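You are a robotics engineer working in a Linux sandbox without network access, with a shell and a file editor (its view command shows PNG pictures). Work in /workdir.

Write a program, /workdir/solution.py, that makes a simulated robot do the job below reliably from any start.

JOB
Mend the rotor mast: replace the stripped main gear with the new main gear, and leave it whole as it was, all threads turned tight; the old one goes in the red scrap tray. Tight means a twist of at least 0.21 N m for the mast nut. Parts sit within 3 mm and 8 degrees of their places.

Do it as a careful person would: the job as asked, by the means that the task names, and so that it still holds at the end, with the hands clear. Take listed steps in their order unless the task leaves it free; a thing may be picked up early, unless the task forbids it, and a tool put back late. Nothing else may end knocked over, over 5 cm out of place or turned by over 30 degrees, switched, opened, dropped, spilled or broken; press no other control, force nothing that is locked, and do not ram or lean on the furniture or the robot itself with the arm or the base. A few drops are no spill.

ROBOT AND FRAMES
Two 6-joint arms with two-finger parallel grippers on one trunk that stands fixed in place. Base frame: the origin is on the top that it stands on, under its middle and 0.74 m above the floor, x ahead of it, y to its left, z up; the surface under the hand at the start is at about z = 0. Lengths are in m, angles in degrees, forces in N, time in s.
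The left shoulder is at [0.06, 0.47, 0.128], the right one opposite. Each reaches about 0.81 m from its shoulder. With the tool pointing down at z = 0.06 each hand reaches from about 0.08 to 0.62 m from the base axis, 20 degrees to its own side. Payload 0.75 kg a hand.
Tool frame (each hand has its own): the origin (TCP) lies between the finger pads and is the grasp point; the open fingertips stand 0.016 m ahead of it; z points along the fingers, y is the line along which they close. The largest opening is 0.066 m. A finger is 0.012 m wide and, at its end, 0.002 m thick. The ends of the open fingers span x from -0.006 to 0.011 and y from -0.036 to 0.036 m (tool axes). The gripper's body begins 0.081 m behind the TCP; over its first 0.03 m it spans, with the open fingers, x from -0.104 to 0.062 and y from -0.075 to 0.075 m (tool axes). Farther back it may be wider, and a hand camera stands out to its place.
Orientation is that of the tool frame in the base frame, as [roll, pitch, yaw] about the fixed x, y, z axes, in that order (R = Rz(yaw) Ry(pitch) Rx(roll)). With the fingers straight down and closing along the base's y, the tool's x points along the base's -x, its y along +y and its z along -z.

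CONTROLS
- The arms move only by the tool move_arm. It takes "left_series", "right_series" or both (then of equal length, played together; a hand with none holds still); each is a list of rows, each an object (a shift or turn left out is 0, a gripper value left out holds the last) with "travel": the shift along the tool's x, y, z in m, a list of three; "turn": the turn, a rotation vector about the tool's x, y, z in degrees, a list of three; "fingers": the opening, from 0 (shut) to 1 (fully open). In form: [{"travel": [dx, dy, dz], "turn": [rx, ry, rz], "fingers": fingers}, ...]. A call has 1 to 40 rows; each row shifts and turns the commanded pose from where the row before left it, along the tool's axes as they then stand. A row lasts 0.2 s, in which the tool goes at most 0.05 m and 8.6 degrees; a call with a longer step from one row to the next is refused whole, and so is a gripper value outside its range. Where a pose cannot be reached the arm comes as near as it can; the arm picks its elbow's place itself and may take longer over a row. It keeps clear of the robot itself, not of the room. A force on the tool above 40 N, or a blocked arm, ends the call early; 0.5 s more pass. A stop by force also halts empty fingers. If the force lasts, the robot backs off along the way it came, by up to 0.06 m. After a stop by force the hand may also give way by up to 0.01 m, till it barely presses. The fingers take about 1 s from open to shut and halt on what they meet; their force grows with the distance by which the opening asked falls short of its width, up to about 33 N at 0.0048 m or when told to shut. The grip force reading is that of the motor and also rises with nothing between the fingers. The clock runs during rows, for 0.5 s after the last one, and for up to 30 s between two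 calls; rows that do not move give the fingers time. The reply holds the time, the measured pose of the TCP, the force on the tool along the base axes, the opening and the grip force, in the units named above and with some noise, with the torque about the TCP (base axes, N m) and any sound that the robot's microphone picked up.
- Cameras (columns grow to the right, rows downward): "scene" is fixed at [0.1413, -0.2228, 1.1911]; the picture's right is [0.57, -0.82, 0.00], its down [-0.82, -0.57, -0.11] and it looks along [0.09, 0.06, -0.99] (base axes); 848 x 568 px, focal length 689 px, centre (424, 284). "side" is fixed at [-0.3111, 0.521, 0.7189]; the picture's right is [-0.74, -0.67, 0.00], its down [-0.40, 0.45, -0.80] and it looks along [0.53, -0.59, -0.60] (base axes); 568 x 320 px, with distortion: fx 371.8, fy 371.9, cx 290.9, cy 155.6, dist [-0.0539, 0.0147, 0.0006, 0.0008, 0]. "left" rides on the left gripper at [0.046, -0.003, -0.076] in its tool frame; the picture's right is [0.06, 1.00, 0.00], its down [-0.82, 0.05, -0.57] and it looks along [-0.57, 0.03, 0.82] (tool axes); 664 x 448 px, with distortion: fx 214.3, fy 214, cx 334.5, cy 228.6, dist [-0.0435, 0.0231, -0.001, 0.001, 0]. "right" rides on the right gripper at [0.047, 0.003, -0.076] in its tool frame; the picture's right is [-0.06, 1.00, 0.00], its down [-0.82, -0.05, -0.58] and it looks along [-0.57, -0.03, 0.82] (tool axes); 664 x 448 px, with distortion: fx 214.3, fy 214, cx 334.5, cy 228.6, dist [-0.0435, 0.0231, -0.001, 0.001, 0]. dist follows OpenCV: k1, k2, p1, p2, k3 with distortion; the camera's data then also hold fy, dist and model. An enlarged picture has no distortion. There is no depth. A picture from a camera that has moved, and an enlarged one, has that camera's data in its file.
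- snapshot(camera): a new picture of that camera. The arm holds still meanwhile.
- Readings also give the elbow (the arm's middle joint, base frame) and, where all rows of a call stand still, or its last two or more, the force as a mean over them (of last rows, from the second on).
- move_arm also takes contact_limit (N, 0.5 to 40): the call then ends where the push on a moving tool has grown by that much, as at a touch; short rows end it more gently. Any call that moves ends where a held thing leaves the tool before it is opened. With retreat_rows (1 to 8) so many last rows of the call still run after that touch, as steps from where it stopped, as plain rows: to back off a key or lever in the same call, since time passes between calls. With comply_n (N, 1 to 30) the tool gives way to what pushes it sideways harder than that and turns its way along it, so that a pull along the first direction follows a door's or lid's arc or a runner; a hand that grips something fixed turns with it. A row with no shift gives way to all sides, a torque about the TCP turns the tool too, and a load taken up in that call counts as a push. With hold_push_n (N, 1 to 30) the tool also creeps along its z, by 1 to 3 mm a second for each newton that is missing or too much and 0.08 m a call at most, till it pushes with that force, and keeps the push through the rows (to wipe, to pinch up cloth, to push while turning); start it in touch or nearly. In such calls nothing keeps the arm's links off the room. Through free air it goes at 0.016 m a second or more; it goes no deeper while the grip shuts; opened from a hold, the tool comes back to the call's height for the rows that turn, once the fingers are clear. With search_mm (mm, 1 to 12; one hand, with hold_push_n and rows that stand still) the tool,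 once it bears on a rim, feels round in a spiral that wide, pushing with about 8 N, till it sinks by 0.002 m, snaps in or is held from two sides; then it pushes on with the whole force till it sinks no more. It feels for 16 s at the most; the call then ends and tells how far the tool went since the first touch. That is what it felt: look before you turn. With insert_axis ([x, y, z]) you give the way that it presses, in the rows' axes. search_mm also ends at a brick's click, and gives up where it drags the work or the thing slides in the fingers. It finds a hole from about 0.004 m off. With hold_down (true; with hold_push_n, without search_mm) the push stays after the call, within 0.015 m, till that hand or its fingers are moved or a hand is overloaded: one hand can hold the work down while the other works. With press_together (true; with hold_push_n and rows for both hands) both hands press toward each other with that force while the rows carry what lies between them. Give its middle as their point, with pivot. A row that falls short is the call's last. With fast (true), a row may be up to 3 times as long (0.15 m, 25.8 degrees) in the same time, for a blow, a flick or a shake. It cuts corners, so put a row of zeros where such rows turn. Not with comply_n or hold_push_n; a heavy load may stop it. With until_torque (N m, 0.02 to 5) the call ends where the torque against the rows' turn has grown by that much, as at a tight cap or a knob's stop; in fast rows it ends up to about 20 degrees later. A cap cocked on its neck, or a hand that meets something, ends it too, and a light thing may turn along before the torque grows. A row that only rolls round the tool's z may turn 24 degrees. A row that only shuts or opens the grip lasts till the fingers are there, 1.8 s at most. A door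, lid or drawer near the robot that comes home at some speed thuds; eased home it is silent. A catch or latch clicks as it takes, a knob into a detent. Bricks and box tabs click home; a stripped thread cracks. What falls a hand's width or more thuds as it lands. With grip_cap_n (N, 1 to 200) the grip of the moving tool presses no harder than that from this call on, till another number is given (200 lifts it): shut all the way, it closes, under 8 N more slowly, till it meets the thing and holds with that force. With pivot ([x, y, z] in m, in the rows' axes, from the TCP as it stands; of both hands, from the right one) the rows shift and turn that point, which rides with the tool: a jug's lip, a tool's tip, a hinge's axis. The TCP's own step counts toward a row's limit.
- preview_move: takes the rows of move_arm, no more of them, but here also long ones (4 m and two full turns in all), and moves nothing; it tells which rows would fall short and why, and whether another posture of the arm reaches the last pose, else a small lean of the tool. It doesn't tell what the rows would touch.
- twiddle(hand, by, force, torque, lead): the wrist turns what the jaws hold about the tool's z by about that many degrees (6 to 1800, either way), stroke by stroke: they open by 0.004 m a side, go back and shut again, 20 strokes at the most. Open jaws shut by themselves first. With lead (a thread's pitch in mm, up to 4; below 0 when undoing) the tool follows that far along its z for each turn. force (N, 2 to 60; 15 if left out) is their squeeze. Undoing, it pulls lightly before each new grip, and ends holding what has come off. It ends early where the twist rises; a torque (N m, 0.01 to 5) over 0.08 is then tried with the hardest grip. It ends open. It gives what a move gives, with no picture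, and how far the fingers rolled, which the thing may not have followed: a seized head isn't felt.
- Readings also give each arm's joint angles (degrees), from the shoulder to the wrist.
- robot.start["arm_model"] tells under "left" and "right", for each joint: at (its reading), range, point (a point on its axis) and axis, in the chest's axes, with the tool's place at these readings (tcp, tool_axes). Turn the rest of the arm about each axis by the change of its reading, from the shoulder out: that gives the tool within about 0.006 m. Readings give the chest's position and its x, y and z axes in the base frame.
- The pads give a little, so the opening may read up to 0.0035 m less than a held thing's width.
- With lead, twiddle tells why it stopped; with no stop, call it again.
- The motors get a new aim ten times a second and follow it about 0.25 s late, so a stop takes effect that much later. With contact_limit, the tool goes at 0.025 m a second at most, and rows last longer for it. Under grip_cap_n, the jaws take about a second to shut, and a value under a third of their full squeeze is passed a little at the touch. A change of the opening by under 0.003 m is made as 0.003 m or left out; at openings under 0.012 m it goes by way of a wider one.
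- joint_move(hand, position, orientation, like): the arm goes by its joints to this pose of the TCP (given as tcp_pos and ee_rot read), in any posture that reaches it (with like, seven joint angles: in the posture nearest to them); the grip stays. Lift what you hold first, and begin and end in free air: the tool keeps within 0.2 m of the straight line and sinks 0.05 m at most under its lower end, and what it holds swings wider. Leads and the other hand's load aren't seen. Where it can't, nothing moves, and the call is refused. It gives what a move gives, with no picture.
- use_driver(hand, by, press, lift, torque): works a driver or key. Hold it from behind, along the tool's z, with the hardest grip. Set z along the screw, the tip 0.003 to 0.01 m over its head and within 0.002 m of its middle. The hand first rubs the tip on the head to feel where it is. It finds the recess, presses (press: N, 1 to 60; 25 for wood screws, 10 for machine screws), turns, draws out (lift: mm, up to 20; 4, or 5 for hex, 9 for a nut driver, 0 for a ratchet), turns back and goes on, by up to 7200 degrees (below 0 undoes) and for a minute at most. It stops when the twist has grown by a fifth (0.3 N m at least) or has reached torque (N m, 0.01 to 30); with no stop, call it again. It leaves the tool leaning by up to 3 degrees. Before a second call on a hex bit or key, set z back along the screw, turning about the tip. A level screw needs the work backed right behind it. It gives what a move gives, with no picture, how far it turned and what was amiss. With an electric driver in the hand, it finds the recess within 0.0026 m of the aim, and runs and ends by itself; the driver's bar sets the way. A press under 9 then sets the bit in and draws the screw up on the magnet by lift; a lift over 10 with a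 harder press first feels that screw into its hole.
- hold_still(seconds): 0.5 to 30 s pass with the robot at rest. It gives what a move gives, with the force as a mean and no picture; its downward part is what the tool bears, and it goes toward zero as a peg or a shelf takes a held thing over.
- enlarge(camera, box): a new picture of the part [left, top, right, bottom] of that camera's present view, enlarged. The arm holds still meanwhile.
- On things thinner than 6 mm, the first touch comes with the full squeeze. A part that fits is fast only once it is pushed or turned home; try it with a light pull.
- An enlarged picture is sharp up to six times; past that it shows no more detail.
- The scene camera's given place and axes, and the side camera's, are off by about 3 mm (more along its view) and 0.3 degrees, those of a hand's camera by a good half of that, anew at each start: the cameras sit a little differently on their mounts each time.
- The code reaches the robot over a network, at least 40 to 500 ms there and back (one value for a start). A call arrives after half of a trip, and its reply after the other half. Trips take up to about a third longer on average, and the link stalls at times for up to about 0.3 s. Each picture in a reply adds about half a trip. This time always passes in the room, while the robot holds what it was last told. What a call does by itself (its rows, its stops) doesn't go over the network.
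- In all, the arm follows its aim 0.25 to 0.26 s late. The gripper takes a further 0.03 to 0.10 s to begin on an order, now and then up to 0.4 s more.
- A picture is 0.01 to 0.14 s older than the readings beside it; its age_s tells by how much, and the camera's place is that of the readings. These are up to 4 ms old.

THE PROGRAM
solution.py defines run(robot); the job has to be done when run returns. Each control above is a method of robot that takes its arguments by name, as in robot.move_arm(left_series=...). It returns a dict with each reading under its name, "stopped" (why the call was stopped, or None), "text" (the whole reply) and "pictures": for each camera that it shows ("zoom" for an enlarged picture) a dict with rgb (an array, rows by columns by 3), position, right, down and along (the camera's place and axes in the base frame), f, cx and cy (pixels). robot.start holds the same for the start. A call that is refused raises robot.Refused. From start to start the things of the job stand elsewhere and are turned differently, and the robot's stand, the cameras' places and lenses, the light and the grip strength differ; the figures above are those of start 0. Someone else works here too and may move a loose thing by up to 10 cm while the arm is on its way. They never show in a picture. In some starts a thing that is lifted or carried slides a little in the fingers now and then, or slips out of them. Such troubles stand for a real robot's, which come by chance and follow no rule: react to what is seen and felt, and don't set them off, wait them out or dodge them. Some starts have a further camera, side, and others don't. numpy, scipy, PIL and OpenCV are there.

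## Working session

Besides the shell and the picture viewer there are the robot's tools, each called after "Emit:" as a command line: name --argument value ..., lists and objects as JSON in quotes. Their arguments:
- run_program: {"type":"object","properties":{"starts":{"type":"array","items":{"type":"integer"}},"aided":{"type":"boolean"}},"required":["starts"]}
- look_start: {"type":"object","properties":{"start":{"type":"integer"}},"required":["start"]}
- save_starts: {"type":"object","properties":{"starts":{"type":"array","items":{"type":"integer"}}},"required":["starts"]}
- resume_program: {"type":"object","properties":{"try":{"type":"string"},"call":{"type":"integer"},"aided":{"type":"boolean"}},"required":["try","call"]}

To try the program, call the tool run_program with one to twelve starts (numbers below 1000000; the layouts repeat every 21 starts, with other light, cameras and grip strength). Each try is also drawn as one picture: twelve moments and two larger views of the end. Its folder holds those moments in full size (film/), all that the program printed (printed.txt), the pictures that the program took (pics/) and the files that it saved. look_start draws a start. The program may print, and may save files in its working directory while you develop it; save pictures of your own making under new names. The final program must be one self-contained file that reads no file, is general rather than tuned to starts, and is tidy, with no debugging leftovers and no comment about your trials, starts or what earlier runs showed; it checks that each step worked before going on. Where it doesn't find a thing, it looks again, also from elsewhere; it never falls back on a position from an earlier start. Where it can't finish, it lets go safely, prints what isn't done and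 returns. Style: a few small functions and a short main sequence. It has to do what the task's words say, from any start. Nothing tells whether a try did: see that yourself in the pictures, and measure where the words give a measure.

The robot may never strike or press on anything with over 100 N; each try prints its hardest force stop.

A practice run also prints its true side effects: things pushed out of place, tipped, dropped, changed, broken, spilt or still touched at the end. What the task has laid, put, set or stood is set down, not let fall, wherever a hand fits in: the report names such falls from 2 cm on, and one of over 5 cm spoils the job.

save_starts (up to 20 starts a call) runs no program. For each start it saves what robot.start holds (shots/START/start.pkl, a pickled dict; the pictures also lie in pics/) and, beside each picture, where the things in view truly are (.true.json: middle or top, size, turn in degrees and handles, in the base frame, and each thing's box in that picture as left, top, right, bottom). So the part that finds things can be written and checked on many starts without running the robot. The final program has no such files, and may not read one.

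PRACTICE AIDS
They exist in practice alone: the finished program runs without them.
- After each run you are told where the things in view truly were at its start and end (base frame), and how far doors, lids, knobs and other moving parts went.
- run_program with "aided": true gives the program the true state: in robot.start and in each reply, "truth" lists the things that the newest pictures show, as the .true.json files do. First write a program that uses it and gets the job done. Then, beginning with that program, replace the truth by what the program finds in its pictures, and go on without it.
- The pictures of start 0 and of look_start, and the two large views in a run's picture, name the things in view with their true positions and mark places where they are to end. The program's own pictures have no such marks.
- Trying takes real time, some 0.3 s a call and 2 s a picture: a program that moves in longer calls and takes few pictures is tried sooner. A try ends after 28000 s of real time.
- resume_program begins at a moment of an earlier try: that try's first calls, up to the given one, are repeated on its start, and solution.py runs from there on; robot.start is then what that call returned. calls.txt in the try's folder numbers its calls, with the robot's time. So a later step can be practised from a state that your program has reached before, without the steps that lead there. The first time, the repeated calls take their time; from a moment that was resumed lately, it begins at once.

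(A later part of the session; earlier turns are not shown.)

```bash
cd /workdir/dev; ls; cat build.sh; wc -l p*.py hooks.py; cat p1.py
```

```text
__pycache__
a.png
an1.py
an2.py
an3.py
an4.py
an5.py
an6.py
b.png
build.sh
c.png
core.py
fit0.py
fit1.py
g1.pkl
g1.py
g2.py
hooks.py
k1.pkl
k1.py
k2.py
k3.py
k4.py
k5.pkl
k5.py
k6.py
k7.py
lay.py
lay2.py
lib.py
m0.png
m12.png
m18.png
m6.png
mont.py
old
p1.py
p2.py
p3.py
p4.py
plot.py
t1.py
t2.py
t3.py
vis.py
x1.py
#!/bin/bash
# build.sh final | build.sh dev 'python lines'
cd /workdir/dev
if [ "$1" = final ]; then cat p1.py p2.py p3.py p4.py > ../solution.py; else (cat p1.py p2.py p3.py p4.py hooks.py; echo "$2") > ../solution.py; fi
python -c "import ast;ast.parse(open('/workdir/solution.py').read())"
  295 p1.py
   87 p2.py
  236 p3.py
  456 p4.py
   11 plot.py
  110 hooks.py
 1195 total
"""Replace the stripped main gear of the rotor mast by the new one.

All places are in the board's frame: its origin lies on the table under the middle of the stand's nest,
y runs along the board away from the tray, and z is up. The hands read their own pose only roughly, so
each picture first tells where the hand is over the board, and then where the thing in question is.
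"""
from copy import copy
from itertools import product

import cv2
import numpy as np
from numpy.linalg import inv, norm
from scipy.spatial import ConvexHull
from scipy.spatial.transform import Rotation


class Trouble(Exception):
    """A step did not come out as it should."""


# ---------------------------------------------------------------- poses

def pose(x=0.0, y=0.0, z=0.0, yaw=0.0, pitch=0.0, roll=0.0):
    """A rigid transform, with its angles in degrees."""
    result = np.eye(4)
    for turn in np.diag(np.radians([roll, pitch, yaw])):
        result[:3, :3] = cv2.Rodrigues(turn)[0] @ result[:3, :3]
    result[:3, 3] = x, y, z
    return result


def shifted(start, change):
    """The pose shifted by change[:3] and turned about its own origin by change[3:] (radians)."""
    result = start.copy()
    result[:3, :3] = cv2.Rodrigues(np.asarray(change[3:], float))[0] @ start[:3, :3]
    result[:3, 3] += change[:3]
    return result


def gap(start, end):
    """The change that takes one pose to the other."""
    turn = Rotation.from_matrix(end[:3, :3] @ start[:3, :3].T).as_rotvec()
    return np.r_[end[:3, 3] - start[:3, 3], turn]


def carry(frame, points):
    return points @ frame[:3, :3].T + frame[:3, 3]


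def yaw_of(frame):
    return np.degrees(np.arctan2(frame[1, 0], frame[0, 0]))


def lean_of(frame):
    return np.degrees(np.arccos(np.clip(frame[2, 2], -1, 1)))


def wrap(angle, period=360):
    return (angle + period / 2) % period - period / 2


def spread(shift, turn):
    """The covariance of a pose that is unsure by so many metres and degrees."""
    return np.diag(np.r_[np.broadcast_to(shift, 3), np.radians(np.broadcast_to(turn, 3))] ** 2)


# ---------------------------------------------------------------- shapes
# An edge is an array of pairs: a point on it, and a second point just beside it along the edge.

def line(start, end, spacing=0.002):
    start, way = np.array(start, float), np.subtract(end, start)
    count = max(2, int(norm(way) / spacing))
    points = start + np.outer((np.arange(count) + 0.5) / count, way)
    return np.stack([points, points + 1e-4 * way / norm(way)], 1)


def ring(radius, z, x=0.0, y=0.0):
    count = int(np.clip(radius * 3000, 16, 64))
    angle = np.linspace(0, 2 * np.pi, count, endpoint=False)[:, None] + [0, 1e-4 / radius]
    return np.stack([x + radius * np.cos(angle), y + radius * np.sin(angle), z + 0 * angle], 2)


def rectangle(x0, x1, y0, y1, z, spacing=0.003):
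    corners = [(x0, y0, z), (x1, y0, z), (x1, y1, z), (x0, y1, z)]
    return np.vstack([line(corners[k - 1], corners[k], spacing) for k in range(4)])


class Box:
    """A solid that shows its top edges and hides what is behind it."""

    def __init__(self, x0, x1, y0, y1, z0, z1, frame=np.eye(4)):
        self.low, self.high, self.frame = np.array([x0, y0, z0]), np.array([x1, y1, z1]), frame

    def outline(self, eye):
        return rectangle(self.low[0], self.high[0], self.low[1], self.high[1], self.high[2])

    def passage(self, eye, rays):
        """Where each ray enters and leaves, as shares of its length."""
        ends = (np.array([self.low + 3e-4, self.high - 3e-4])[:, None] - eye) / rays
        return ends.min(0).max(1), ends.max(0).min(1)


class Cylinder(Box):
    def __init__(self, radius, z0, z1, frame=np.eye(4)):
        super().__init__(-radius, radius, -radius, radius, z0 + 5e-4, z1 - 5e-4, frame)  # less the chamfers
        self.radius = radius

    def outline(self, eye):
        z0, z1, distance = self.low[2], self.high[2], norm(eye[:2])
        edges = [ring(self.radius, z0), ring(self.radius, z1)]
        if distance > 1.2 * self.radius:
            for angle in np.arctan2(eye[1], eye[0]) + np.arccos(self.radius / distance) * np.array([-1, 1]):
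                x, y = self.radius * np.cos(angle), self.radius * np.sin(angle)
                edges.append(line((x, y, z0), (x, y, z1)))
        return np.vstack(edges)

    def passage(self, eye, rays):
        enter, leave = super().passage(eye, rays)
        a, b = (rays[:, :2] ** 2).sum(1), rays[:, :2] @ eye[:2]
        root = np.sqrt(np.maximum(b * b - a * (eye[:2] @ eye[:2] - (self.radius - 3e-4) ** 2), 0))
        return np.maximum(enter, (-b - root) / a), np.minimum(leave, (-b + root) / a)


class Shape:
    """Solids, the lines drawn on them, and spots that have the colour which tint() scores."""

    def __init__(self, solids=(), marks=(), tint=None, spots=None):
        self.solids, self.marks, self.tint, self.spots = list(solids), list(marks), tint, spots

    def __add__(self, other):
        return Shape(self.solids + other.solids, self.marks + other.marks)

    def at(self, frame):
        solids = [copy(solid) for solid in self.solids]
        for solid in solids:
            solid.frame = frame @ solid.frame
        return Shape(solids, [carry(frame, mark) for mark in self.marks])

    def edges(self, eye):
        """The edges that face an eye at that place."""
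        edges = np.vstack(self.marks + [carry(solid.frame, solid.outline(carry(inv(solid.frame), eye)))
                                        for solid in self.solids])
        return edges[~self.hides(eye, edges[:, 0])]

    def hides(self, eye, points):
        hidden = np.zeros(len(points), bool)
        for solid in self.solids:
            back = inv(solid.frame)
            origin = carry(back, eye)
            enter, leave = solid.passage(origin, carry(back, points) - origin + 1e-9)
            hidden |= np.maximum(enter, 0) < np.minimum(leave, 1)
        return hidden


# ---------------------------------------------------------------- pictures

def sample(image, pixels):
    pixels = np.clip(pixels, -9, 9999).astype(np.float32)
    return cv2.remap(image, pixels, None, cv2.INTER_LINEAR, borderMode=cv2.BORDER_REPLICATE)


class View:
    """A picture, less what lies within the given outlines (points in the camera's frame)."""

    def __init__(self, picture, outlines=()):
        self.lens = picture
        self.image = cv2.GaussianBlur(picture['rgb'].astype(np.float32), (0, 0), 0.8)
        self.clear = np.pad(np.ones_like(self.image[3:-3, 3:-3, 0]), 3)
        for outline in outlines:
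            cv2.fillPoly(self.clear, [np.rint(self.project(outline)).astype(np.int32)], 0)

    def project(self, points):
        lens, depth = self.lens, np.maximum(points[..., 2], 1e-3)
        x, y = points[..., 0] / depth, points[..., 1] / depth
        if 'dist' in lens:
            k1, k2, p1, p2, k3 = lens['dist']
            r = x * x + y * y
            gain = 1 + k1 * r + k2 * r ** 2 + k3 * r ** 3
            x, y = (x * gain + 2 * p1 * x * y + p2 * (r + 2 * x * x),
                    y * gain + 2 * p2 * x * y + p1 * (r + 2 * y * y))
        return np.stack([lens['cx'] + lens['f'] * x, lens['cy'] + lens.get('fy', lens['f']) * y], -1) - 0.5

    def shows(self, points, screens=()):
        """Which of the points (camera frame) are in the picture and not behind one of the screens."""
        seen = (points[:, 2] > 0.02) & (sample(self.clear, self.project(points[None]))[0] > 0.9)
        for shape, frame in screens:
            back = inv(frame)
            seen &= ~shape.hides(back[:3, 3], carry(back, points))
        return seen

    def colour(self, shape, frame):
        """How well the picture has the colour of the shape, which is at that pose in the camera's frame."""
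        spots = carry(frame, shape.spots)
        tints = shape.tint(sample(self.image, self.project(spots[None]))[0])[self.shows(spots)]
        return tints.sum() / max(len(tints), 1)

    def match(self, edges, reach):
        """For each edge point: the normal, how far along it the picture has an edge, and how clearly."""
        pixels = self.project(edges)
        along = pixels[:, 1] - pixels[:, 0]
        along /= norm(along, axis=1, keepdims=True) + 1e-12
        normal = along[:, ::-1] * [-1, 1]
        steps = np.arange(-reach - 2, reach + 2.1, 0.5)
        across = pixels[:, :1] + steps[:, None] * normal[:, None]
        profile = sum(sample(self.image, across + side * along[:, None]) for side in (-1.5, 0, 1.5)) / 3
        slope = 2 * norm(np.gradient(profile, axis=1), axis=2)
        before, here, after = slope[:, :-2], slope[:, 1:-1], slope[:, 2:]
        steps = steps[1:-1]
        peak = (here >= before) & (here > after) & (here > 4) & (abs(steps) <= reach)
        merit = peak * np.sqrt(np.minimum(here, 40)) * np.exp(-(steps / reach) ** 2)
        best = np.arange(len(edges)), merit.argmax(1)
        fine = (before - after)[best] / np.minimum((before - 2 * here + after)[best], -1e-6) / 4
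        return normal, steps[best[1]] + fine * peak[best], peak[best] * np.minimum(here[best] / 12, 1)


def camera_of(picture):
    """The camera's pose in the base frame, as the picture gives it."""
    result = pose(*picture['position'])
    result[:3, :3] = Rotation.from_matrix(np.c_[picture['right'], picture['down'], picture['along']]).as_matrix()
    return result


def refine(views, shape, seen, doubt, screens, guess, reaches):
    """Adjust guess till the shape, at seen(guess) in the camera's frame, lies on the pictures' edges.

    doubt is the covariance of guess about zero. Returns the new guess, its covariance, and the share of
    the shape's edges that the pictures bear out.
    """
    known = inv(doubt)
    for reach in reaches:
        frame = seen(guess)
        edges = shape.edges(inv(frame)[:3, 3])
        shown = [(view, edges[view.shows(carry(frame, edges[:, 0]), screens)]) for view in views]
        shown = [(view, edges) for view, edges in shown if len(edges) > 8]
        if not shown:
            return guess, doubt, 0.0
        for _ in range(2):
            frame, nudged = seen(guess), [seen(guess + 1e-5 * unit) for unit in np.eye(len(guess))]
            rows = []
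            for view, edges in shown:
                normal, offset, clarity = view.match(carry(frame, edges), reach)
                pixels = view.project(np.array([carry(other, edges[:, 0]) for other in [frame] + nudged]))
                rows.append(np.c_[((pixels[1:] - pixels[0]) * normal).sum(2).T / 1e-5, offset, clarity])
            rows = np.vstack(rows)
            slopes, offset, clarity = rows[:, :-2], rows[:, -2], rows[:, -1]
            step = np.zeros(len(guess))
            for scale in reach / np.array([2, 3, 4, 4]):
                weight = clarity / (1 + ((offset - slopes @ step) / scale) ** 2) ** 2 / max(scale, 1.5) ** 2
                sureness = slopes.T @ (slopes * weight[:, None]) + known
                step = np.linalg.solve(sureness, slopes.T @ (weight * offset) - known @ guess)
            guess = guess + step
    return guess, inv(sureness), np.mean(clarity * np.exp(-((offset - slopes @ step) / 1.3) ** 2))


def fit(views, shape, seen, doubt, screens=(), starts=6):
    """The best of several refinements, which begin in the first view at guesses drawn from the doubt."""
    guesses = np.random.default_rng(0).multivariate_normal(np.zeros(len(doubt)), doubt, starts)
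    guesses[0] = 0
    results = [refine(views[:1], shape, seen, doubt, screens, guess, (12, 6, 3) if index % 2 else (5, 3))
               for index, guess in enumerate(guesses)]
    results.sort(key=lambda result: -result[2])
    reaches = [(2.5,)] if len(views) == 1 else [(4, 2.5), (9, 4, 2.5), (6, 2.5)]
    return max((refine(views, shape, seen, doubt, screens, result[0], reach) for result, reach in zip(results, reaches)),
               key=lambda result: result[2])


def search(view, camera, shape, around, radius, cell, yaws=(0,)):
    """The upright pose within radius of around at which the shape suits the view best, and its score."""
    edges = shape.edges(carry(inv(around), camera[:3, 3]))
    edges = edges[abs(edges[:, 1, 2] - edges[:, 0, 2]) < 1e-6]
    margin, span = int(norm(edges[:, 0, :2], axis=1).max() / cell) + 2, 2 * int(radius / cell) + 1
    steps = (np.arange(span + 2 * margin) - span // 2 - margin) * cell
    grid = np.stack(np.meshgrid(steps, steps, [0.0], indexing='ij'), -1)[:, :, 0] + around[:3, 3]
    tints, grains = {}, {}
    for level in set(np.r_[edges[:, 0, 2], shape.spots[:, 2]].round(5)):
        pixels = view.project(carry(inv(camera), grid + [0, 0, level]))
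        top, clear = cv2.GaussianBlur(sample(view.image, pixels), (0, 0), 0.7), sample(view.clear, pixels)
        grain = ((np.gradient(top, axis=1) - 1j * np.gradient(top, axis=0)) ** 2).sum(2)
        tints[level], grains[level] = clear * shape.tint(top), clear * grain / (abs(grain) + 60)

    def layers(maps, points):
        for (i, j), z in zip(np.rint(points[:, :2] / cell).astype(int) + margin, points[:, 2].round(5)):
            yield maps[z][i:i + span, j:j + span]

    best = -1.0, around
    for yaw in yaw_of(around) + np.array(yaws):
        turned = carry(pose(yaw=yaw), edges)
        along = (turned[:, 1] - turned[:, 0]) @ [1e4, -1e4j, 0]
        lines = sum(layer * way ** 2 for layer, way in zip(layers(grains, turned[:, 0]), along)).real
        colour = sum(layers(tints, carry(pose(yaw=yaw), shape.spots)))
        score = lines / len(edges) * colour / len(shape.spots)
        i, j = np.unravel_index(score.argmax(), score.shape)
        if score[i, j] > best[0]:
            best = score[i, j], pose(*grid[i + margin, j + margin], yaw)
    return best[1], best[0]
```

```bash
cd /workdir/dev; cat p2.py p3.py
```

```text
# ---------------------------------------------------------------- what the things look like

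def hue(weights, least, width=0.08):
    """Scores pixels from 0 to 1 by how far a mix of their colour shares exceeds least."""
    return lambda rgb: np.clip((rgb @ weights / (rgb.max(-1) + 10) - least) / width, 0, 1)


def dark(rgb):
    return np.clip((90 - rgb.max(-1)) / 30, 0, 1)


def pale(rgb):
    return np.clip((rgb.min(-1) / (rgb.max(-1) + 10) - 0.65) / 0.1, 0, 1)


def gear_shape(tint):
    marks = [ring(0.0035, 0.010, y=y) for y in (-0.028, 0.028)] + [ring(0.048, 0.0105)[::2], ring(0.006, 0.028)]
    return Shape([Cylinder(0.0546, 0, 0.010), Cylinder(0.016, 0.010, 0.028)], marks, tint, ring(0.04, 0.010)[::4, 0])


def head_shape():
    solids = [Cylinder(0.016, 0, 0.029)]
    for yaw in (0, 180):
        solids += [Cylinder(0.010, 0.0205, 0.0505, pose(z=0.0145, yaw=yaw, roll=90)),
                   Box(-0.0094, 0.0094, 0.050, 0.0764, 0.004, 0.0228, pose(yaw=yaw))]
    return Shape(solids, [], dark, line((0, -0.06, 0.023), (0, 0.06, 0.023), 0.008)[:, 0])


def swashplate_shape():
    links = [Cylinder(0.0018, 0.0257, 0.0335, pose(z=0.006, yaw=yaw, pitch=90)) for yaw in (-60, 60, 180)]
    return Shape([Cylinder(0.0258, 0, 0.012), Cylinder(0.018, 0.012, 0.020), Cylinder(0.0095, 0.020, 0.036)] + links,
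                 [], hue([-1, 0, 1], 0.4), ring(0.022, 0.012)[::4, 0])


def board_shape():
    cleats = [Box(0.0512, 0.0605, -0.048, 0.048, 0.010, 0.019, pose(yaw=yaw)) for yaw in (0, 180)]
    cleats += [Box(-0.04, 0.04, 0.0612, 0.0705, 0.010, 0.019, pose(yaw=yaw)) for yaw in (0, 180)]
    spots = np.vstack([line((0.13, -0.33, 0.010), (0.13, 0.33, 0.010), 0.04),
                       line((-0.03, 0.10, 0.010), (-0.03, 0.33, 0.010), 0.04)])[:, 0]
    return Shape(cleats, [rectangle(-0.069, 0.179, -0.354, 0.354, 0.0102, 0.006)], hue([-1, 0, 1], 0.0), spots)


def stand_shape():
    pins = [Cylinder(0.0029, 0.036, 0.046, pose(y=y)) for y in (-0.028, 0.028)]
    return Shape([Cylinder(0.0328, 0.0325, 0.0365), Cylinder(0.005, 0.036, 0.155), Cylinder(0.004, 0.155, 0.165)]
                 + pins).at(pose(z=0.010))


def fingers_shape(width):
    marks = []
    for side in (-1, 1):
        y = side * width / 2
        marks += [line((-0.0013, y, 0.016), (0.0083, y, 0.016), 0.0012),
                  line((-0.0013, y, 0.016), (-0.0073, y, -0.019)),
                  line((0.0083, y + side * 0.0027, 0.016), (0.0154, y + side * 0.0117, -0.014))]
    return Shape([], marks)


def finger_outlines(width):
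    """What each finger hides from the hand's camera, in the tool's frame."""
    outline = np.array([(-0.002, -0.0005, 0.017), (0.0095, -0.0005, 0.017), (0.0095, 0.004, 0.017),
                        (0.017, 0.013, -0.014), (0.021, 0.046, -0.03), (0.024, 0.07, -0.05),
                        (-0.02, 0.07, -0.07), (-0.017, -0.0005, -0.07)]) + [0, width / 2, 0]
    return outline, outline * [1, -1, 1]


def hand_points(width):
    """Points on the fingers and the palm, in the tool's frame."""
    fingers = [(x, side * (width / 2 + thickness), z) for x, side, (z, thickness)
               in product((-0.006, 0.012), (-1, 1), [(0.016, 0), (0.016, 0.003), (-0.014, 0.013), (-0.04, 0.035)])]
    return np.array(fingers + list(product(np.linspace(-0.104, 0.062, 15), np.linspace(-0.075, 0.075, 15), [-0.081])))


RED = hue([1, -1, 0], 0.4)
BOARD = board_shape()
STAND = stand_shape()
TRAY = Shape([], [rectangle(-0.075, 0.075, -0.075, 0.075, 0.025, 0.005)], RED,
             rectangle(-0.064, 0.064, -0.064, 0.064, 0.004, 0.025)[:, 0])
NUT = Shape([Cylinder(0.016, 0, 0.014)], [ring(0.0044, 0.014)], hue([0.5, 0.5, -1], 0.4), ring(0.011, 0.014)[::3, 0])
HEAD = head_shape()
SWASHPLATE = swashplate_shape()
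BLOCK = Shape([Cylinder(0.0148, 0, 0.028)], [ring(0.0105, 0.028), ring(0.0062, 0.028)], RED,
              ring(0.0127, 0.028)[::3, 0])
OLD_GEAR = gear_shape(hue([0.5, 0.5, -1], 0.15))
NEW_GEAR = gear_shape(pale)


# ---------------------------------------------------------------- the arms

JOINTS = [0, 1, 3, 4, 5, 6]
FIRST_DOUBT = np.diag(np.r_[np.radians([1.0, 1.0, 1.5, 2.0, 2.0, 2.5]), 0.005, 0.005, 0.004] ** 2)


def tool_pose(x, y, z, heading, tilt=0.0):
    """The fingers point down and lean by tilt toward heading, where the camera looks too."""
    return pose(x, y, z, heading, 180 - tilt)


class Arm:
    """Moves a tool to true poses in the board's frame, through the play and the false readings of the joints."""

    def __init__(self, robot, side):
        self.robot, self.side, self.model = robot, side, robot.start['arm_model'][side]
        self.note(robot.start)
        self.command = self.felt
        self.board = pose()
        self.faults = np.zeros(9)  # by how much the six joint readings and the board's place are off
        self.doubt = FIRST_DOUBT

    def note(self, reply):
        self.felt = pose(*reply[self.side + '_tcp_pos'], *reply[self.side + '_ee_rot'][::-1])
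        self.angles = np.radians(reply[self.side + '_joint angles'])[JOINTS]
        self.width, self.twist = reply[self.side + '_width'], -self.felt[:3, 2] @ reply[self.side + '_moment']
        self.chest = pose(*reply['chest position'])

    def kinematics(self, angles):
        """The tool's pose at these joint angles, and how each of the nine faults moves it there."""
        frame, lines = self.chest, []
        for joint, angle in zip(JOINTS, angles):
            axis, point = np.array(self.model['axis'][joint]), np.array(self.model['point'][joint])
            lines.append((frame[:3, :3] @ axis, carry(frame, point)))
            turn = axis * (angle - np.radians(self.model['at'][joint]))
            frame = frame @ shifted(pose(*point), np.r_[0, 0, 0, turn]) @ pose(*-point)
        tool = pose(*self.model['tcp'])
        tool[:3, :3] = np.transpose(self.model['tool_axes'])
        tool = frame @ tool
        effects = [np.r_[np.cross(axis, tool[:3, 3] - point), axis] for axis, point in lines]
        return tool, np.c_[np.transpose(effects), np.eye(6, 3)]

    def posture(self, felt, angles):
        """The joint angles near the given ones that read as this pose, and the effects of the faults there."""
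        for _ in range(4):
            tool, effects = self.kinematics(angles)
            angles = angles + np.linalg.lstsq(effects[:, :6], gap(tool, felt), rcond=1e-3)[0]
        return angles, effects

    def tool(self, change=0.0):
        """Where the tool truly is."""
        return inv(self.board) @ shifted(self.felt, self.posture(self.felt, self.angles)[1] @ self.faults + change)

    @staticmethod
    def lead(effects, ways=0.0):
        """How far the command has to lie beyond the tool, against the arm's sag and against the friction of
        joints that are heading these ways. Both grow at the shoulder as the arm stretches."""
        lever = abs(effects[2, 1])
        play, sag = np.array([0.2, 0.55 + lever, 0.42, 0.18, 0.18, 0.18]), np.array([0, 0.75 - 3.2 * lever, 0, 0, 0, 0])
        return effects[:, :6] @ np.radians(ways * play + sag)

    def relaxed(self):
        """The command under which the tool stays where it is and presses on nothing."""
        return shifted(self.felt, self.lead(self.posture(self.felt, self.angles)[1]))

    def send(self, rows, **options):
        """Play the rows; tells whether they ran to their end."""
        for first in range(0, len(rows), 40):
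            reply = self.robot.move_arm(**{self.side + '_series': rows[first:first + 40]}, **options)
            self.note(reply)
            if reply['stopped']:
                self.command = self.felt
                return False
        return True

    def follow(self, aims):
        rows = []
        for aim in aims:
            start, change = self.command, gap(self.command, aim)
            count = int(max(norm(change[:3]) / 0.048, np.degrees(norm(change[3:])) / 8.4)) + 1
            for share in np.arange(1, count + 1) / count:
                before, self.command = self.command, shifted(start, share * change)
                step = gap(pose(), inv(before) @ self.command)
                rows.append({'travel': step[:3].tolist(), 'turn': np.degrees(step[3:]).tolist()})
        return self.send(rows)

    def glide(self, goal, pace=0.03, free=True):
        """One straight move. A free one ends relaxed, and its miss corrects the idea of the command."""
        start = self.tool()
        change = gap(start, goal)
        count = int(max(norm(change[:3]) / pace, np.degrees(norm(change[3:])) / 6)) + 1
        angles, effects = self.posture(self.felt, self.angles)
        aims, ways = [], np.zeros(6)
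        for share in np.arange(1, count + 1) / count:
            before = angles
            for _ in range(2):
                felt = shifted(self.board @ shifted(start, share * change), -effects @ self.faults)
                angles, effects = self.posture(felt, angles)
            ways += (np.sign(angles - before) - ways) * np.minimum(abs(angles - before) / np.radians(0.1), 1)
            aims.append(shifted(felt, self.lead(effects, ways)))
        if not self.follow(aims + aims[-1:] + [aims[-1], shifted(felt, self.lead(effects))] * free):
            return False
        if free:
            excess = np.linalg.lstsq(effects[:, :6], gap(felt, self.felt), rcond=1e-3)[0]
            self.command = shifted(self.command, effects[:, :6] @ np.clip(0.35 * excess, -0.005, 0.005))
        return True

    def move(self, goal, within, pace=0.03):
        """Go through free air, till the tool is within that distance sideways and twice that in height."""
        for attempt in range(5):
            arrived = self.glide(goal, pace)
            miss = gap(goal, self.tool())
            if not arrived or attempt > 0 and norm(miss[:3]) > within + 0.007:
                raise Trouble(f'the {self.side} arm does not get to its goal')
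            if max(norm(miss[:2]), abs(miss[2]) / 2, norm(miss[3:]) * 0.06) < within:
                return

    def ceiling(self, goal):
        """The greatest height to which the arm can raise the tool over this pose."""
        shoulder, elbow, wrist = np.array(self.model['point'])[[1, 3, 5]]
        span = norm(elbow - shoulder) + norm(wrist - elbow) - 0.008
        way = carry(inv(self.chest) @ self.board @ goal, np.array([0, 0, -norm(self.model['tcp'] - wrist)])) - shoulder
        return goal[2, 3] - way[2] + np.sqrt(max(span ** 2 - way[:2] @ way[:2], 0))

    def lift(self, height):
        """Rise straight up to that height."""
        start = self.tool()
        rise = min(height, self.ceiling(start)) - start[2, 3]
        if rise > 0.003:
            for level in np.linspace(0, rise, int(rise / 0.06) + 2)[1:]:
                if not self.glide(pose(z=level) @ start, 0.01, free=False):
                    raise Trouble(f'the {self.side} hand is caught')

    def roll(self, angle, step=23.0, **options):
        """Turn the wrist alone; a positive angle drives a nut down."""
        count = int(abs(angle) / step) + 1
        self.command = self.command @ pose(yaw=angle)
        return self.send([{'turn': [0, 0, angle / count]}] * count, **options)

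    def wrist(self):
        return np.degrees(self.angles[5])

    def fingers(self, width):
        self.send([{'fingers': min(width / 0.066, 1.0)}])


class Hand(Arm):
    """An arm with its camera, and the part that it holds."""

    def __init__(self, robot, side):
        super().__init__(robot, side)
        self.eye = None  # the camera's pose in the tool's frame
        self.part = self.hold = None  # the held part, and its pose in the tool's frame

    def send(self, rows, **options):
        finished = super().send(rows, **options)
        if self.part and abs(self.width - self.part.width) > 0.005:
            raise Trouble(f'the {self.release().name} is not between the fingers')
        return finished

    def view(self, picture):
        return View(picture, [carry(inv(self.eye), outline) for outline in finger_outlines(self.width)])

    def snapshot(self):
        return self.view(self.robot.snapshot(camera=self.side)['pictures'][self.side])

    def enlarge(self, view, point, radius):
        """An enlarged view of a ball about a point in the camera's frame."""
        size = np.array(view.clear.shape[::-1])
        half = size * np.clip(view.lens['f'] * radius / norm(point) / size[1], 1 / 12, 1 / 3)
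        middle = np.clip(view.project(point), half, size - half)
        box = [int(value) for value in np.r_[middle - half, middle + half]]
        return self.view(self.robot.enlarge(camera=self.side, box=box)['pictures']['zoom'])

    def calibrate(self):
        """Learn from the sight of the fingers where the camera sits."""
        self.fingers(0.045)
        picture = self.robot.snapshot(camera=self.side)['pictures'][self.side]
        self.eye = inv(self.felt) @ camera_of(picture)
        close = self.enlarge(View(picture), inv(self.eye)[:3, 3], 0.04)
        change, _, support = fit([View(picture), View(close.lens)], fingers_shape(self.width),
                                 lambda change: inv(shifted(self.eye, change)), spread(0.002, 0.05), starts=10)
        if support > 0.5:
            self.eye = shifted(self.eye, change)

    def screens(self):
        return [(self.part.shape, inv(self.eye) @ self.hold)] if self.part else []

    def locate(self, views, landmarks):
        """Correct the idea of where the tool is by the sight of known things; tells whether they were seen."""
        effects = self.posture(self.felt, self.angles)[1]
        tool = self.board @ self.tool()
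        doubt = self.doubt + np.diag(np.r_[np.radians([0.07] * 3 + [0.15] * 3), [0.0003] * 3] ** 2)
        before = effects @ doubt @ effects.T
        starts = int(np.clip(np.degrees(np.trace(before[3:, 3:]) ** 0.5) * 10, 3, 40))
        change, after, support = fit(views, landmarks, lambda change: inv(shifted(tool, change) @ self.eye) @ self.board,
                                     before, self.screens(), starts)
        if support > 0.35:
            gain = doubt @ effects.T @ inv(before)
            self.faults, self.doubt = self.faults + gain @ change, doubt - gain @ (before - after) @ gain.T
        return support > 0.35

    def camera(self):
        return self.tool() @ self.eye

    def check_hold(self, view):
        """Measure how the part sits between the fingers; tells whether it was seen."""
        part = self.part
        close = self.enlarge(view, carry(inv(self.eye) @ self.hold, np.array([0, 0, 0.01])), min(part.radius + 0.02, 0.07))
        change, _, support = fit([view, close], part.shape, lambda change: inv(self.eye) @ shifted(self.hold, change),
                                 spread([0.004, 0.001, 0.004], [1, 5, 5]), starts=24)
        if support > 0.35:
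            self.hold = shifted(self.hold, change)
        return support > 0.35

    def lower(self, place):
        """Lower the held part straight to the place till it bears on something; returns how far above it is then."""
        goal = place @ inv(self.hold)
        start = self.tool()[2, 3] - goal[2, 3]
        levels = np.linspace(start - 0.014, 0.006, int(start / 0.025) + 1) if start > 0.022 else []
        for level in [*levels, -0.006]:
            going = self.glide(pose(z=level) @ goal, 0.004 if level < 0 else 0.007, free=False)
            height = self.tool()[2, 3] - goal[2, 3]
            if not going or height - level > 0.006:
                break
        return height

    def release(self):
        """Open the fingers, and note where the part comes to lie."""
        part, self.part = self.part, None
        part.settle(self.tool() @ self.hold)
        self.follow([self.relaxed()])
        self.fingers(part.width + 0.02)
        return part
```

```bash
cd /workdir/dev; cat p4.py
```

```text
# ---------------------------------------------------------------- the bench

BOARD_TOP = 0.010
TRAY_FLOOR = 0.014
MAST_TOP = 0.175
CLEAR = 0.225  # a tool at this height passes over the mast with any part
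TURNS = 0, 15, -15, 30, -30, 45, -45, 60, -60, 90, -90
ROOM = 0.008  # the gap that the hand and its load keep from other things


def over_board(points):
    return (abs(points[..., :2] - [0.055, 0]) < [0.13, 0.36]).all()


class Thing:
    """period: the turn after which it looks the same; seat: the height of its place on the mast;
    pad: how high on it the fingers take it; width: what the grip then reads."""

    def __init__(self, name, shape, period, seat=None, pad=0.0, width=0.0):
        self.name, self.shape, self.period, self.seat, self.pad, self.width = name, shape, period, seat, pad, width
        self.points = shape.edges(np.array([0, 0, 1.0]))[:, 0]
        self.radius = norm(self.points[:, :2], axis=1).max()
        self.hull = ConvexHull(np.vstack([self.points, self.points * [1, 1, 0] - [0, 0, 0.2]])).equations
        self.place = None  # while it is held, or not yet found

    def distance(self, points):
        return (carry(inv(self.place), points) @ self.hull[:, :3].T + self.hull[:, 3]).max(1).min()

    def on_mast(self):
        return self.seat is not None and self.place is not None and norm(self.place[:2, 3]) < 0.01

    def seated(self):
        return (self.on_mast() and abs(self.place[2, 3] - self.seat) < 0.003
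                and (not self.period or abs(wrap(yaw_of(self.place), self.period)) < 4))

    def settle(self, frame):
        """Expect the thing straight below that pose."""
        x, y, z = frame[:3, 3]
        if np.hypot(x, y) < 0.01:
            self.place = pose(z=min(z, self.seat + 0.007 * (self.shape is NUT)), yaw=yaw_of(frame))
        else:
            self.place = pose(x, y, BOARD_TOP * over_board(frame[:3, 3]), yaw_of(frame))

    def grasp(self, heading, tilt=0.0):
        """The tool's pose that has the part between the pads."""
        upright = tool_pose(0, 0, self.pad, heading - yaw_of(self.place), tilt)
        return self.place @ upright @ pose(0 if self.shape is NUT else -0.003, 0, -0.010)


class Bench:
    """The two hands, and what is known of the things on the board."""

    def __init__(self, robot):
        self.robot, self.left, self.right = robot, Hand(robot, 'left'), Hand(robot, 'right')
        self.nut = Thing('mast nut', NUT, 0, 0.167, 0.0095, 0.0304)
        self.head = Thing('rotor head', HEAD, 180, 0.138, 0.010, 0.0313)
        self.swashplate = Thing('swashplate', SWASHPLATE, 120, 0.102, 0.028, 0.0182)
        self.block = Thing('bearing block', BLOCK, 0, 0.074, 0.018, 0.029)
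        self.old_gear = Thing('stripped gear', OLD_GEAR, 180, 0.046, 0.021, 0.0313)
        self.new_gear = Thing('new gear', NEW_GEAR, 180, 0.046, 0.021, 0.0313)
        self.tray = Thing('scrap tray', TRAY, 90)
        self.stand = Thing('stand', Shape(BOARD.solids) + STAND, 180)
        stack = [self.old_gear, self.block, self.swashplate, self.head, self.nut]
        self.things = stack + [self.new_gear, self.tray, self.stand]
        self.stand.place = pose()
        for part in stack:
            part.place = pose(z=part.seat)

    def landmarks(self, without=None):
        return sum((part.shape.at(pose(z=part.place[2, 3], yaw=yaw_of(part.place)))
                    for part in self.things if part.on_mast() and part is not without), BOARD + STAND)

    def room(self, points, without=None):
        """How far the points keep from all things, up to what is enough."""
        return min([ROOM] + [thing.distance(points) for thing in self.things
                             if thing.place is not None and thing is not without])


# ---------------------------------------------------------------- getting about

def rest(hand):
    """Take the hand up and aside, out of the way of the other hand and of the scene camera."""
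    hand.lift(CLEAR)
    side = 1 if hand.side == 'left' else -1
    hand.move(inv(hand.board) @ tool_pose(0.28, side * 0.45, 0.28, 0), 0.02)


def travel(hand, goal):
    """Go to the goal from above, and over the mast where the way leads past it."""
    start = hand.tool()
    way = np.linspace(start[:2, 3], goal[:2, 3], 20)
    if norm(way[-1] - way[0]) > 0.03 or np.degrees(norm(gap(start, goal)[3:])) > 20:
        height = max(goal[2, 3], CLEAR if norm(way, axis=1).min() < 0.19 else start[2, 3])
        hand.lift(height)
        rise = min(height, hand.ceiling(goal)) - goal[2, 3]
        if rise > 0.01:
            hand.move(pose(z=rise) @ goal, 0.01)
    hand.move(goal, 0.004)


def hover(hand, place, heading):
    """Go to where the hand's camera overlooks a place, leaning the hand if that is far off."""
    for tilt in (0, 16, 32):
        goal = tool_pose(*place[:2, 3], CLEAR if norm(place[:2, 3]) < 0.1 else 0.14, heading, tilt)
        if hand.ceiling(goal) > goal[2, 3]:
            break
    travel(hand, goal)


# ---------------------------------------------------------------- finding things

def spot(views, camera, thing, around, radius, screens=()):
    """Seek a thing within radius of around and note its place; tells whether it was seen."""
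    yaws = np.arange(-thing.period / 2, thing.period / 2, 4) if thing.period else [0]
    turn, lean = 5 if thing.period else 0.01, 4 if thing.radius > 0.05 else 1
    rough = search(views[0], camera, thing.shape, around, radius, max(0.001, radius / 130), yaws)[0]
    doubt = spread(0.002, [lean, lean, turn])
    if norm(around[:2, 3]) < 0.01 and radius < 0.01:
        rough, doubt = pose(z=around[2, 3], yaw=yaw_of(rough)), spread([0.001, 0.001, 0.004], [0.3, 0.3, turn])
    change, _, support = fit(views, thing.shape, lambda change: inv(camera) @ shifted(rough, change), doubt, screens, 16)
    place = shifted(rough, change)
    if support < 0.4 or views[0].colour(thing.shape, inv(camera) @ place) < 0.4:
        return False
    thing.place = place
    return True


def sight(bench, hand, thing, radius):
    """Look for a thing near its last place, after getting the hand's bearings from the same picture."""
    views, landmarks = [hand.snapshot()], bench.landmarks(thing)
    hand.locate(views, landmarks)
    camera = hand.camera()
    if thing.on_mast():
        radius = 0.006
    if thing.radius < 0.04 and radius < 0.02:
        views.append(hand.enlarge(views[0], carry(inv(camera) @ thing.place, np.array([0, 0, 0.01])), thing.radius + 0.025))
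    around = pose(*thing.place[:3, 3], yaw_of(thing.place))
    return spot(views, camera, thing, around, radius, [(landmarks, inv(camera))] + hand.screens())


def overview(bench, things):
    """Seek loose things with the scene camera; tells whether all were seen."""
    picture = bench.robot.snapshot(camera='scene')['pictures']['scene']
    view, camera = View(picture), inv(bench.left.board) @ camera_of(picture)
    return all([spot([view], camera, thing, pose(0.05, 0, BOARD_TOP), 0.45) for thing in things])


def whereabouts(bench, hand, thing):
    """The places at which to look for a thing, the likeliest first."""
    yaw, side = 0, 1 if hand.side == 'left' else -1
    if thing.place is not None:
        yaw = yaw_of(thing.place)
        yield thing.place
    rest(hand)
    if overview(bench, [thing]):
        yield thing.place
    if thing.seat:
        yield pose(z=thing.seat, yaw=yaw)
    for y, x in product((0.13, 0.27, 0.0), (0.11, -0.05)):
        if norm([x, y]) > 0.1:
            yield pose(x, side * y, BOARD_TOP, yaw)


def find(bench, hand, thing, heading):
    for place in whereabouts(bench, hand, thing):
        thing.place = place
        hover(hand, place, heading)
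        if sight(bench, hand, thing, 0.12):
            return
    thing.place = None
    raise Trouble(f'the {thing.name} was not found')


def find_board(bench):
    for name in ('scene', 'right', 'left'):
        picture = bench.robot.snapshot(camera=name)['pictures'][name]
        view, camera = View(picture), camera_of(picture)
        rough = search(view, camera, BOARD, pose(0.35), 0.35, 0.005, range(-180, 180, 2))[0]
        change, _, support = fit([view], BOARD, lambda change: inv(camera) @ shifted(rough, change),
                                 spread([0.006, 0.006, 1e-4], [0.01, 0.01, 1]))
        if support > 0.5:
            return shifted(rough, change)
    raise Trouble('the board was not found')


def get_bearings(bench, hand, outlooks):
    """Learn how the hand's readings are off, from two good looks at the board."""
    looks = 0
    for outlook in outlooks * 2:
        travel(hand, tool_pose(*outlook))
        looks += hand.locate([hand.snapshot()], bench.landmarks())
        if looks == 2:
            return
    raise Trouble(f'the {hand.side} camera does not make out the board')


# ---------------------------------------------------------------- handling parts

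def pick(bench, hand, part, heading, tilt=0.0, turns=TURNS):
    """Take up a part that has just been found, turning the hand from its heading where it needs the room."""
    points = hand_points(part.width + 0.02)
    if not part.on_mast():
        heading += max(turns, key=lambda turn: bench.room(carry(part.grasp(heading + turn, tilt), points), part))
    hand.fingers(part.width + 0.02)
    travel(hand, pose(z=0.03) @ part.grasp(heading, tilt))
    if not sight(bench, hand, part, 0.01):
        raise Trouble(f'the {part.name} is not where it was')
    grasp, height = part.grasp(heading, tilt), CLEAR if part.on_mast() else 0.09
    hand.move(pose(z=0.012) @ grasp, 0.002, 0.01)
    hand.move(grasp, 0.0012, 0.005)
    hand.part, hand.hold, part.place = part, inv(grasp) @ part.place, None
    hand.fingers(0)
    hand.lift(height)


def free_place(bench, hand, near):
    """The place on the board next to the given one where the held part and the opening hand have room."""
    part, steps = hand.part, np.arange(-0.2, 0.201, 0.01)
    points = np.vstack([part.points, carry(inv(hand.hold), hand_points(part.width + 0.02))])
    for shift in sorted(product(steps, steps), key=norm):
        place = pose(*shift) @ near
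        if (over_board(carry(place, part.points)) and hand.ceiling(place @ inv(hand.hold)) > 0.14
                and bench.room(carry(place, points)) == ROOM):
            return place
    raise Trouble(f'there is no room for the {part.name}')


def bring(bench, hand, place):
    """Carry the part to the place, and see there how it is held; tells whether that was seen."""
    travel(hand, place @ inv(hand.hold))
    view = hand.snapshot()
    hand.locate([view], bench.landmarks())
    return hand.check_hold(view)


def set_down(bench, hand, place):
    bring(bench, hand, pose(z=0.05) @ place)
    hand.move(pose(z=0.012) @ place @ inv(hand.hold), 0.003, 0.015)
    if hand.lower(place) > 0.008:
        raise Trouble(f'something is in the way of the {hand.part.name}')
    hand.release()
    hand.lift(0.1)


def thread_on(bench, hand, seat):
    """Slide the held part down the mast to its seat. Where it sticks, lift it off and aim anew."""
    for turn in (0, 0, 2.5, -2.5):
        top = pose(z=MAST_TOP - seat[2, 3], yaw=turn) @ seat
        if bring(bench, hand, pose(z=0.025) @ top):
            hand.move(pose(z=0.006) @ top @ inv(hand.hold), 0.001, 0.01)
            if hand.lower(pose(yaw=turn) @ seat) < 0.004:
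                return
            hand.lift(CLEAR)
    raise Trouble(f'the {hand.part.name} does not go down the mast')


def put_on(bench, hand):
    thread_on(bench, hand, pose(z=hand.part.seat))
    part = hand.release()
    hand.lift(hand.tool()[2, 3] + 0.03)
    if not (sight(bench, hand, part, 0.006) and part.seated()):
        raise Trouble(f'the {part.name} does not sit right')
    hand.lift(CLEAR)


def grip_nut(bench, wrist):
    """Measure the nut on the mast, and take it with the wrist wound to that angle."""
    hand, nut = bench.right, bench.nut
    hand.fingers(0.046)
    hand.roll(wrist - hand.wrist())
    if not sight(bench, hand, nut, 0.006):
        raise Trouble('the nut is not on the mast')
    hand.move(tool_pose(*nut.place[:2, 3], nut.place[2, 3] + 0.0195, yaw_of(hand.tool()) + 180), 0.001)
    hand.fingers(0)


def leave_nut(hand):
    hand.fingers(0.046)
    hand.follow([hand.relaxed()])
    hand.lift(CLEAR)
    hand.roll(-hand.wrist())


def let_go(bench, hand):
    """Get clear of the work with an empty hand."""
    hand.doubt = hand.doubt + FIRST_DOUBT / 25
    hand.follow([hand.relaxed()])
    if not hand.part:
        hand.fingers(0.05)
    hand.lift(CLEAR if norm(hand.tool()[:2, 3]) < 0.1 else 0.1)
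    if abs(hand.wrist()) > 120:
        hand.roll(-hand.wrist())
    if hand.part:
        side = 1 if hand.side == 'left' else -1
        set_down(bench, hand, free_place(bench, hand, pose(0.1, side * 0.15, BOARD_TOP, yaw_of(hand.tool() @ hand.hold))))


# ---------------------------------------------------------------- the job

GEAR_TILT = 32  # leaning so far, the palm passes the mast while the fingers hold a gear at its foot
TIGHT = 0.30  # N m over the twist of the running nut


def survey(bench):
    for hand in (bench.left, bench.right):
        rest(hand)
        hand.calibrate()
    bench.left.board = bench.right.board = find_board(bench)
    overview(bench, [bench.new_gear, bench.tray])
    get_bearings(bench, bench.right, [(0.05, -0.1, 0.25, 90), (0, -0.02, 0.24, 90), (-0.03, -0.05, 0.25, 45)])
    if bench.tray.place is None:
        find(bench, bench.right, bench.tray, 60)


def unscrew(bench):
    hand, nut, heights = bench.right, bench.nut, []
    hover(hand, nut.place, 90)
    while len(heights) < 7 or heights[-2] < nut.seat + 0.0053:
        if len(heights) > 12:
            raise Trouble('the nut does not come loose')
        grip_nut(bench, 165)
        heights.append(nut.place[2, 3])
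        hand.roll(-330)
    leave_nut(hand)


def take(bench, part):
    """Find one of the parts that sit above the gear, and take it with the right hand."""
    find(bench, bench.right, part, 60)
    turns = TURNS[:3] if part is bench.head else TURNS
    pick(bench, bench.right, part, 90 + np.clip(yaw_of(part.place), -90, 90), turns=turns)


def take_off(bench, part, x, y, yaw):
    take(bench, part)
    set_down(bench, bench.right, free_place(bench, bench.right, pose(x, y, BOARD_TOP, yaw)))


def scrap(bench):
    hand, gear, tray = bench.right, bench.old_gear, bench.tray
    find(bench, hand, tray, 62)
    find(bench, hand, gear, 62)
    pick(bench, hand, gear, 62, GEAR_TILT * gear.on_mast())
    set_down(bench, hand, pose(*tray.place[:2, 3], TRAY_FLOOR, yaw_of(hand.tool() @ hand.hold)))
    gear.place[2, 3] = TRAY_FLOOR
    for thing in (tray, gear):
        find(bench, hand, thing, 62)
    if abs((inv(tray.place) @ gear.place)[:2, 3]).max() > 0.02 or lean_of(gear.place) > 6:
        raise Trouble('the stripped gear does not lie in the tray')
    rest(hand)


def fit_gear(bench):
    hand, gear = bench.left, bench.new_gear
    get_bearings(bench, hand, [(0.05, 0.3, 0.22, -90), (0, 0.12, 0.22, -70), (0, 0.2, 0.23, -45)])
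    find(bench, hand, gear, -69)
    if not gear.on_mast():
        gear.place = gear.place @ pose(yaw=wrap(yaw_of(gear.place), 180) - yaw_of(gear.place))
        pick(bench, hand, gear, -60 + yaw_of(gear.place) / 2)
        set_down(bench, hand, free_place(bench, hand, pose(0.07, 0.2, BOARD_TOP)))
        for z in (0.22, 0.14):
            travel(hand, tool_pose(0, 0, z, -69, GEAR_TILT))
            hand.locate([hand.snapshot()], bench.landmarks())
        find(bench, hand, gear, -69)
    if not gear.seated():
        pick(bench, hand, gear, -69 + wrap(yaw_of(gear.place), 180), GEAR_TILT, turns=[0])
        put_on(bench, hand)
    rest(hand)


def refit(bench, part):
    take(bench, part)
    put_on(bench, bench.right)


def start_nut(bench):
    hand = bench.right
    take(bench, bench.nut)
    travel(hand, tool_pose(0, 0, CLEAR, 90))
    hand.roll(-165 - hand.wrist())
    thread_on(bench, hand, pose(z=MAST_TOP - 0.001, yaw=yaw_of(hand.tool() @ hand.hold)))
    hand.roll(330, 12, until_torque=0.15)
    hand.release()


def wring(hand, twist):
    """Turn the held nut on in small steps; tells whether it bore that twist."""
    for _ in range(int(min(80, 165 - hand.wrist()) / 4)):
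        hand.roll(4)
        if hand.twist > twist:
            return True
    return False


def tighten(bench):
    hand, nut, running = bench.right, bench.nut, []
    for _ in range(14):
        grip_nut(bench, -165)
        hand.glide(pose(z=-0.002) @ hand.tool(), free=False)
        if hand.roll(330, 12, until_torque=0.1):
            running.append(hand.twist)
        elif wring(hand, np.median(running or 0.05) + TIGHT):
            break
    else:
        raise Trouble('the nut does not come tight')
    leave_nut(hand)
    for part in (nut, bench.head):
        if not (sight(bench, hand, part, 0.006) and part.seated()):
            raise Trouble(f'the {part.name} does not sit right')
    rest(hand)


STEPS = [
    ('find the work', survey),
    ('unscrew the nut', unscrew),
    ('take off the nut', lambda bench: take_off(bench, bench.nut, 0.135, -0.2, 0)),
    ('take off the head', lambda bench: take_off(bench, bench.head, 0.13, -0.07, 0)),
    ('take off the swashplate', lambda bench: take_off(bench, bench.swashplate, 0.04, -0.125, -90)),
    ('take off the block', lambda bench: take_off(bench, bench.block, -0.04, -0.125, -90)),
    ('scrap the old gear', scrap),
    ('fit the new gear', fit_gear),
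    ('refit the block', lambda bench: refit(bench, bench.block)),
    ('refit the swashplate', lambda bench: refit(bench, bench.swashplate)),
    ('refit the head', lambda bench: refit(bench, bench.head)),
    ('start the nut', start_nut),
    ('tighten the nut', tighten),
]


def succeeds(bench, action, *arguments):
    try:
        action(bench, *arguments)
    except (Trouble, bench.robot.Refused) as trouble:
        print(trouble)
        return False
    return True


def persist(bench, step):
    """Try a step a few times, getting clear of the work after each failure; tells whether it was done."""
    for _ in range(4):
        if succeeds(bench, step):
            return True
        for hand in (bench.left, bench.right):
            any(succeeds(bench, let_go, hand) for _ in range(3))
    return False


def run(robot):
    bench = Bench(robot)
    for index, (_, step) in enumerate(STEPS):
        if not persist(bench, step):
            print('not done:', ', '.join(name for name, _ in STEPS[index:]))
            break
```

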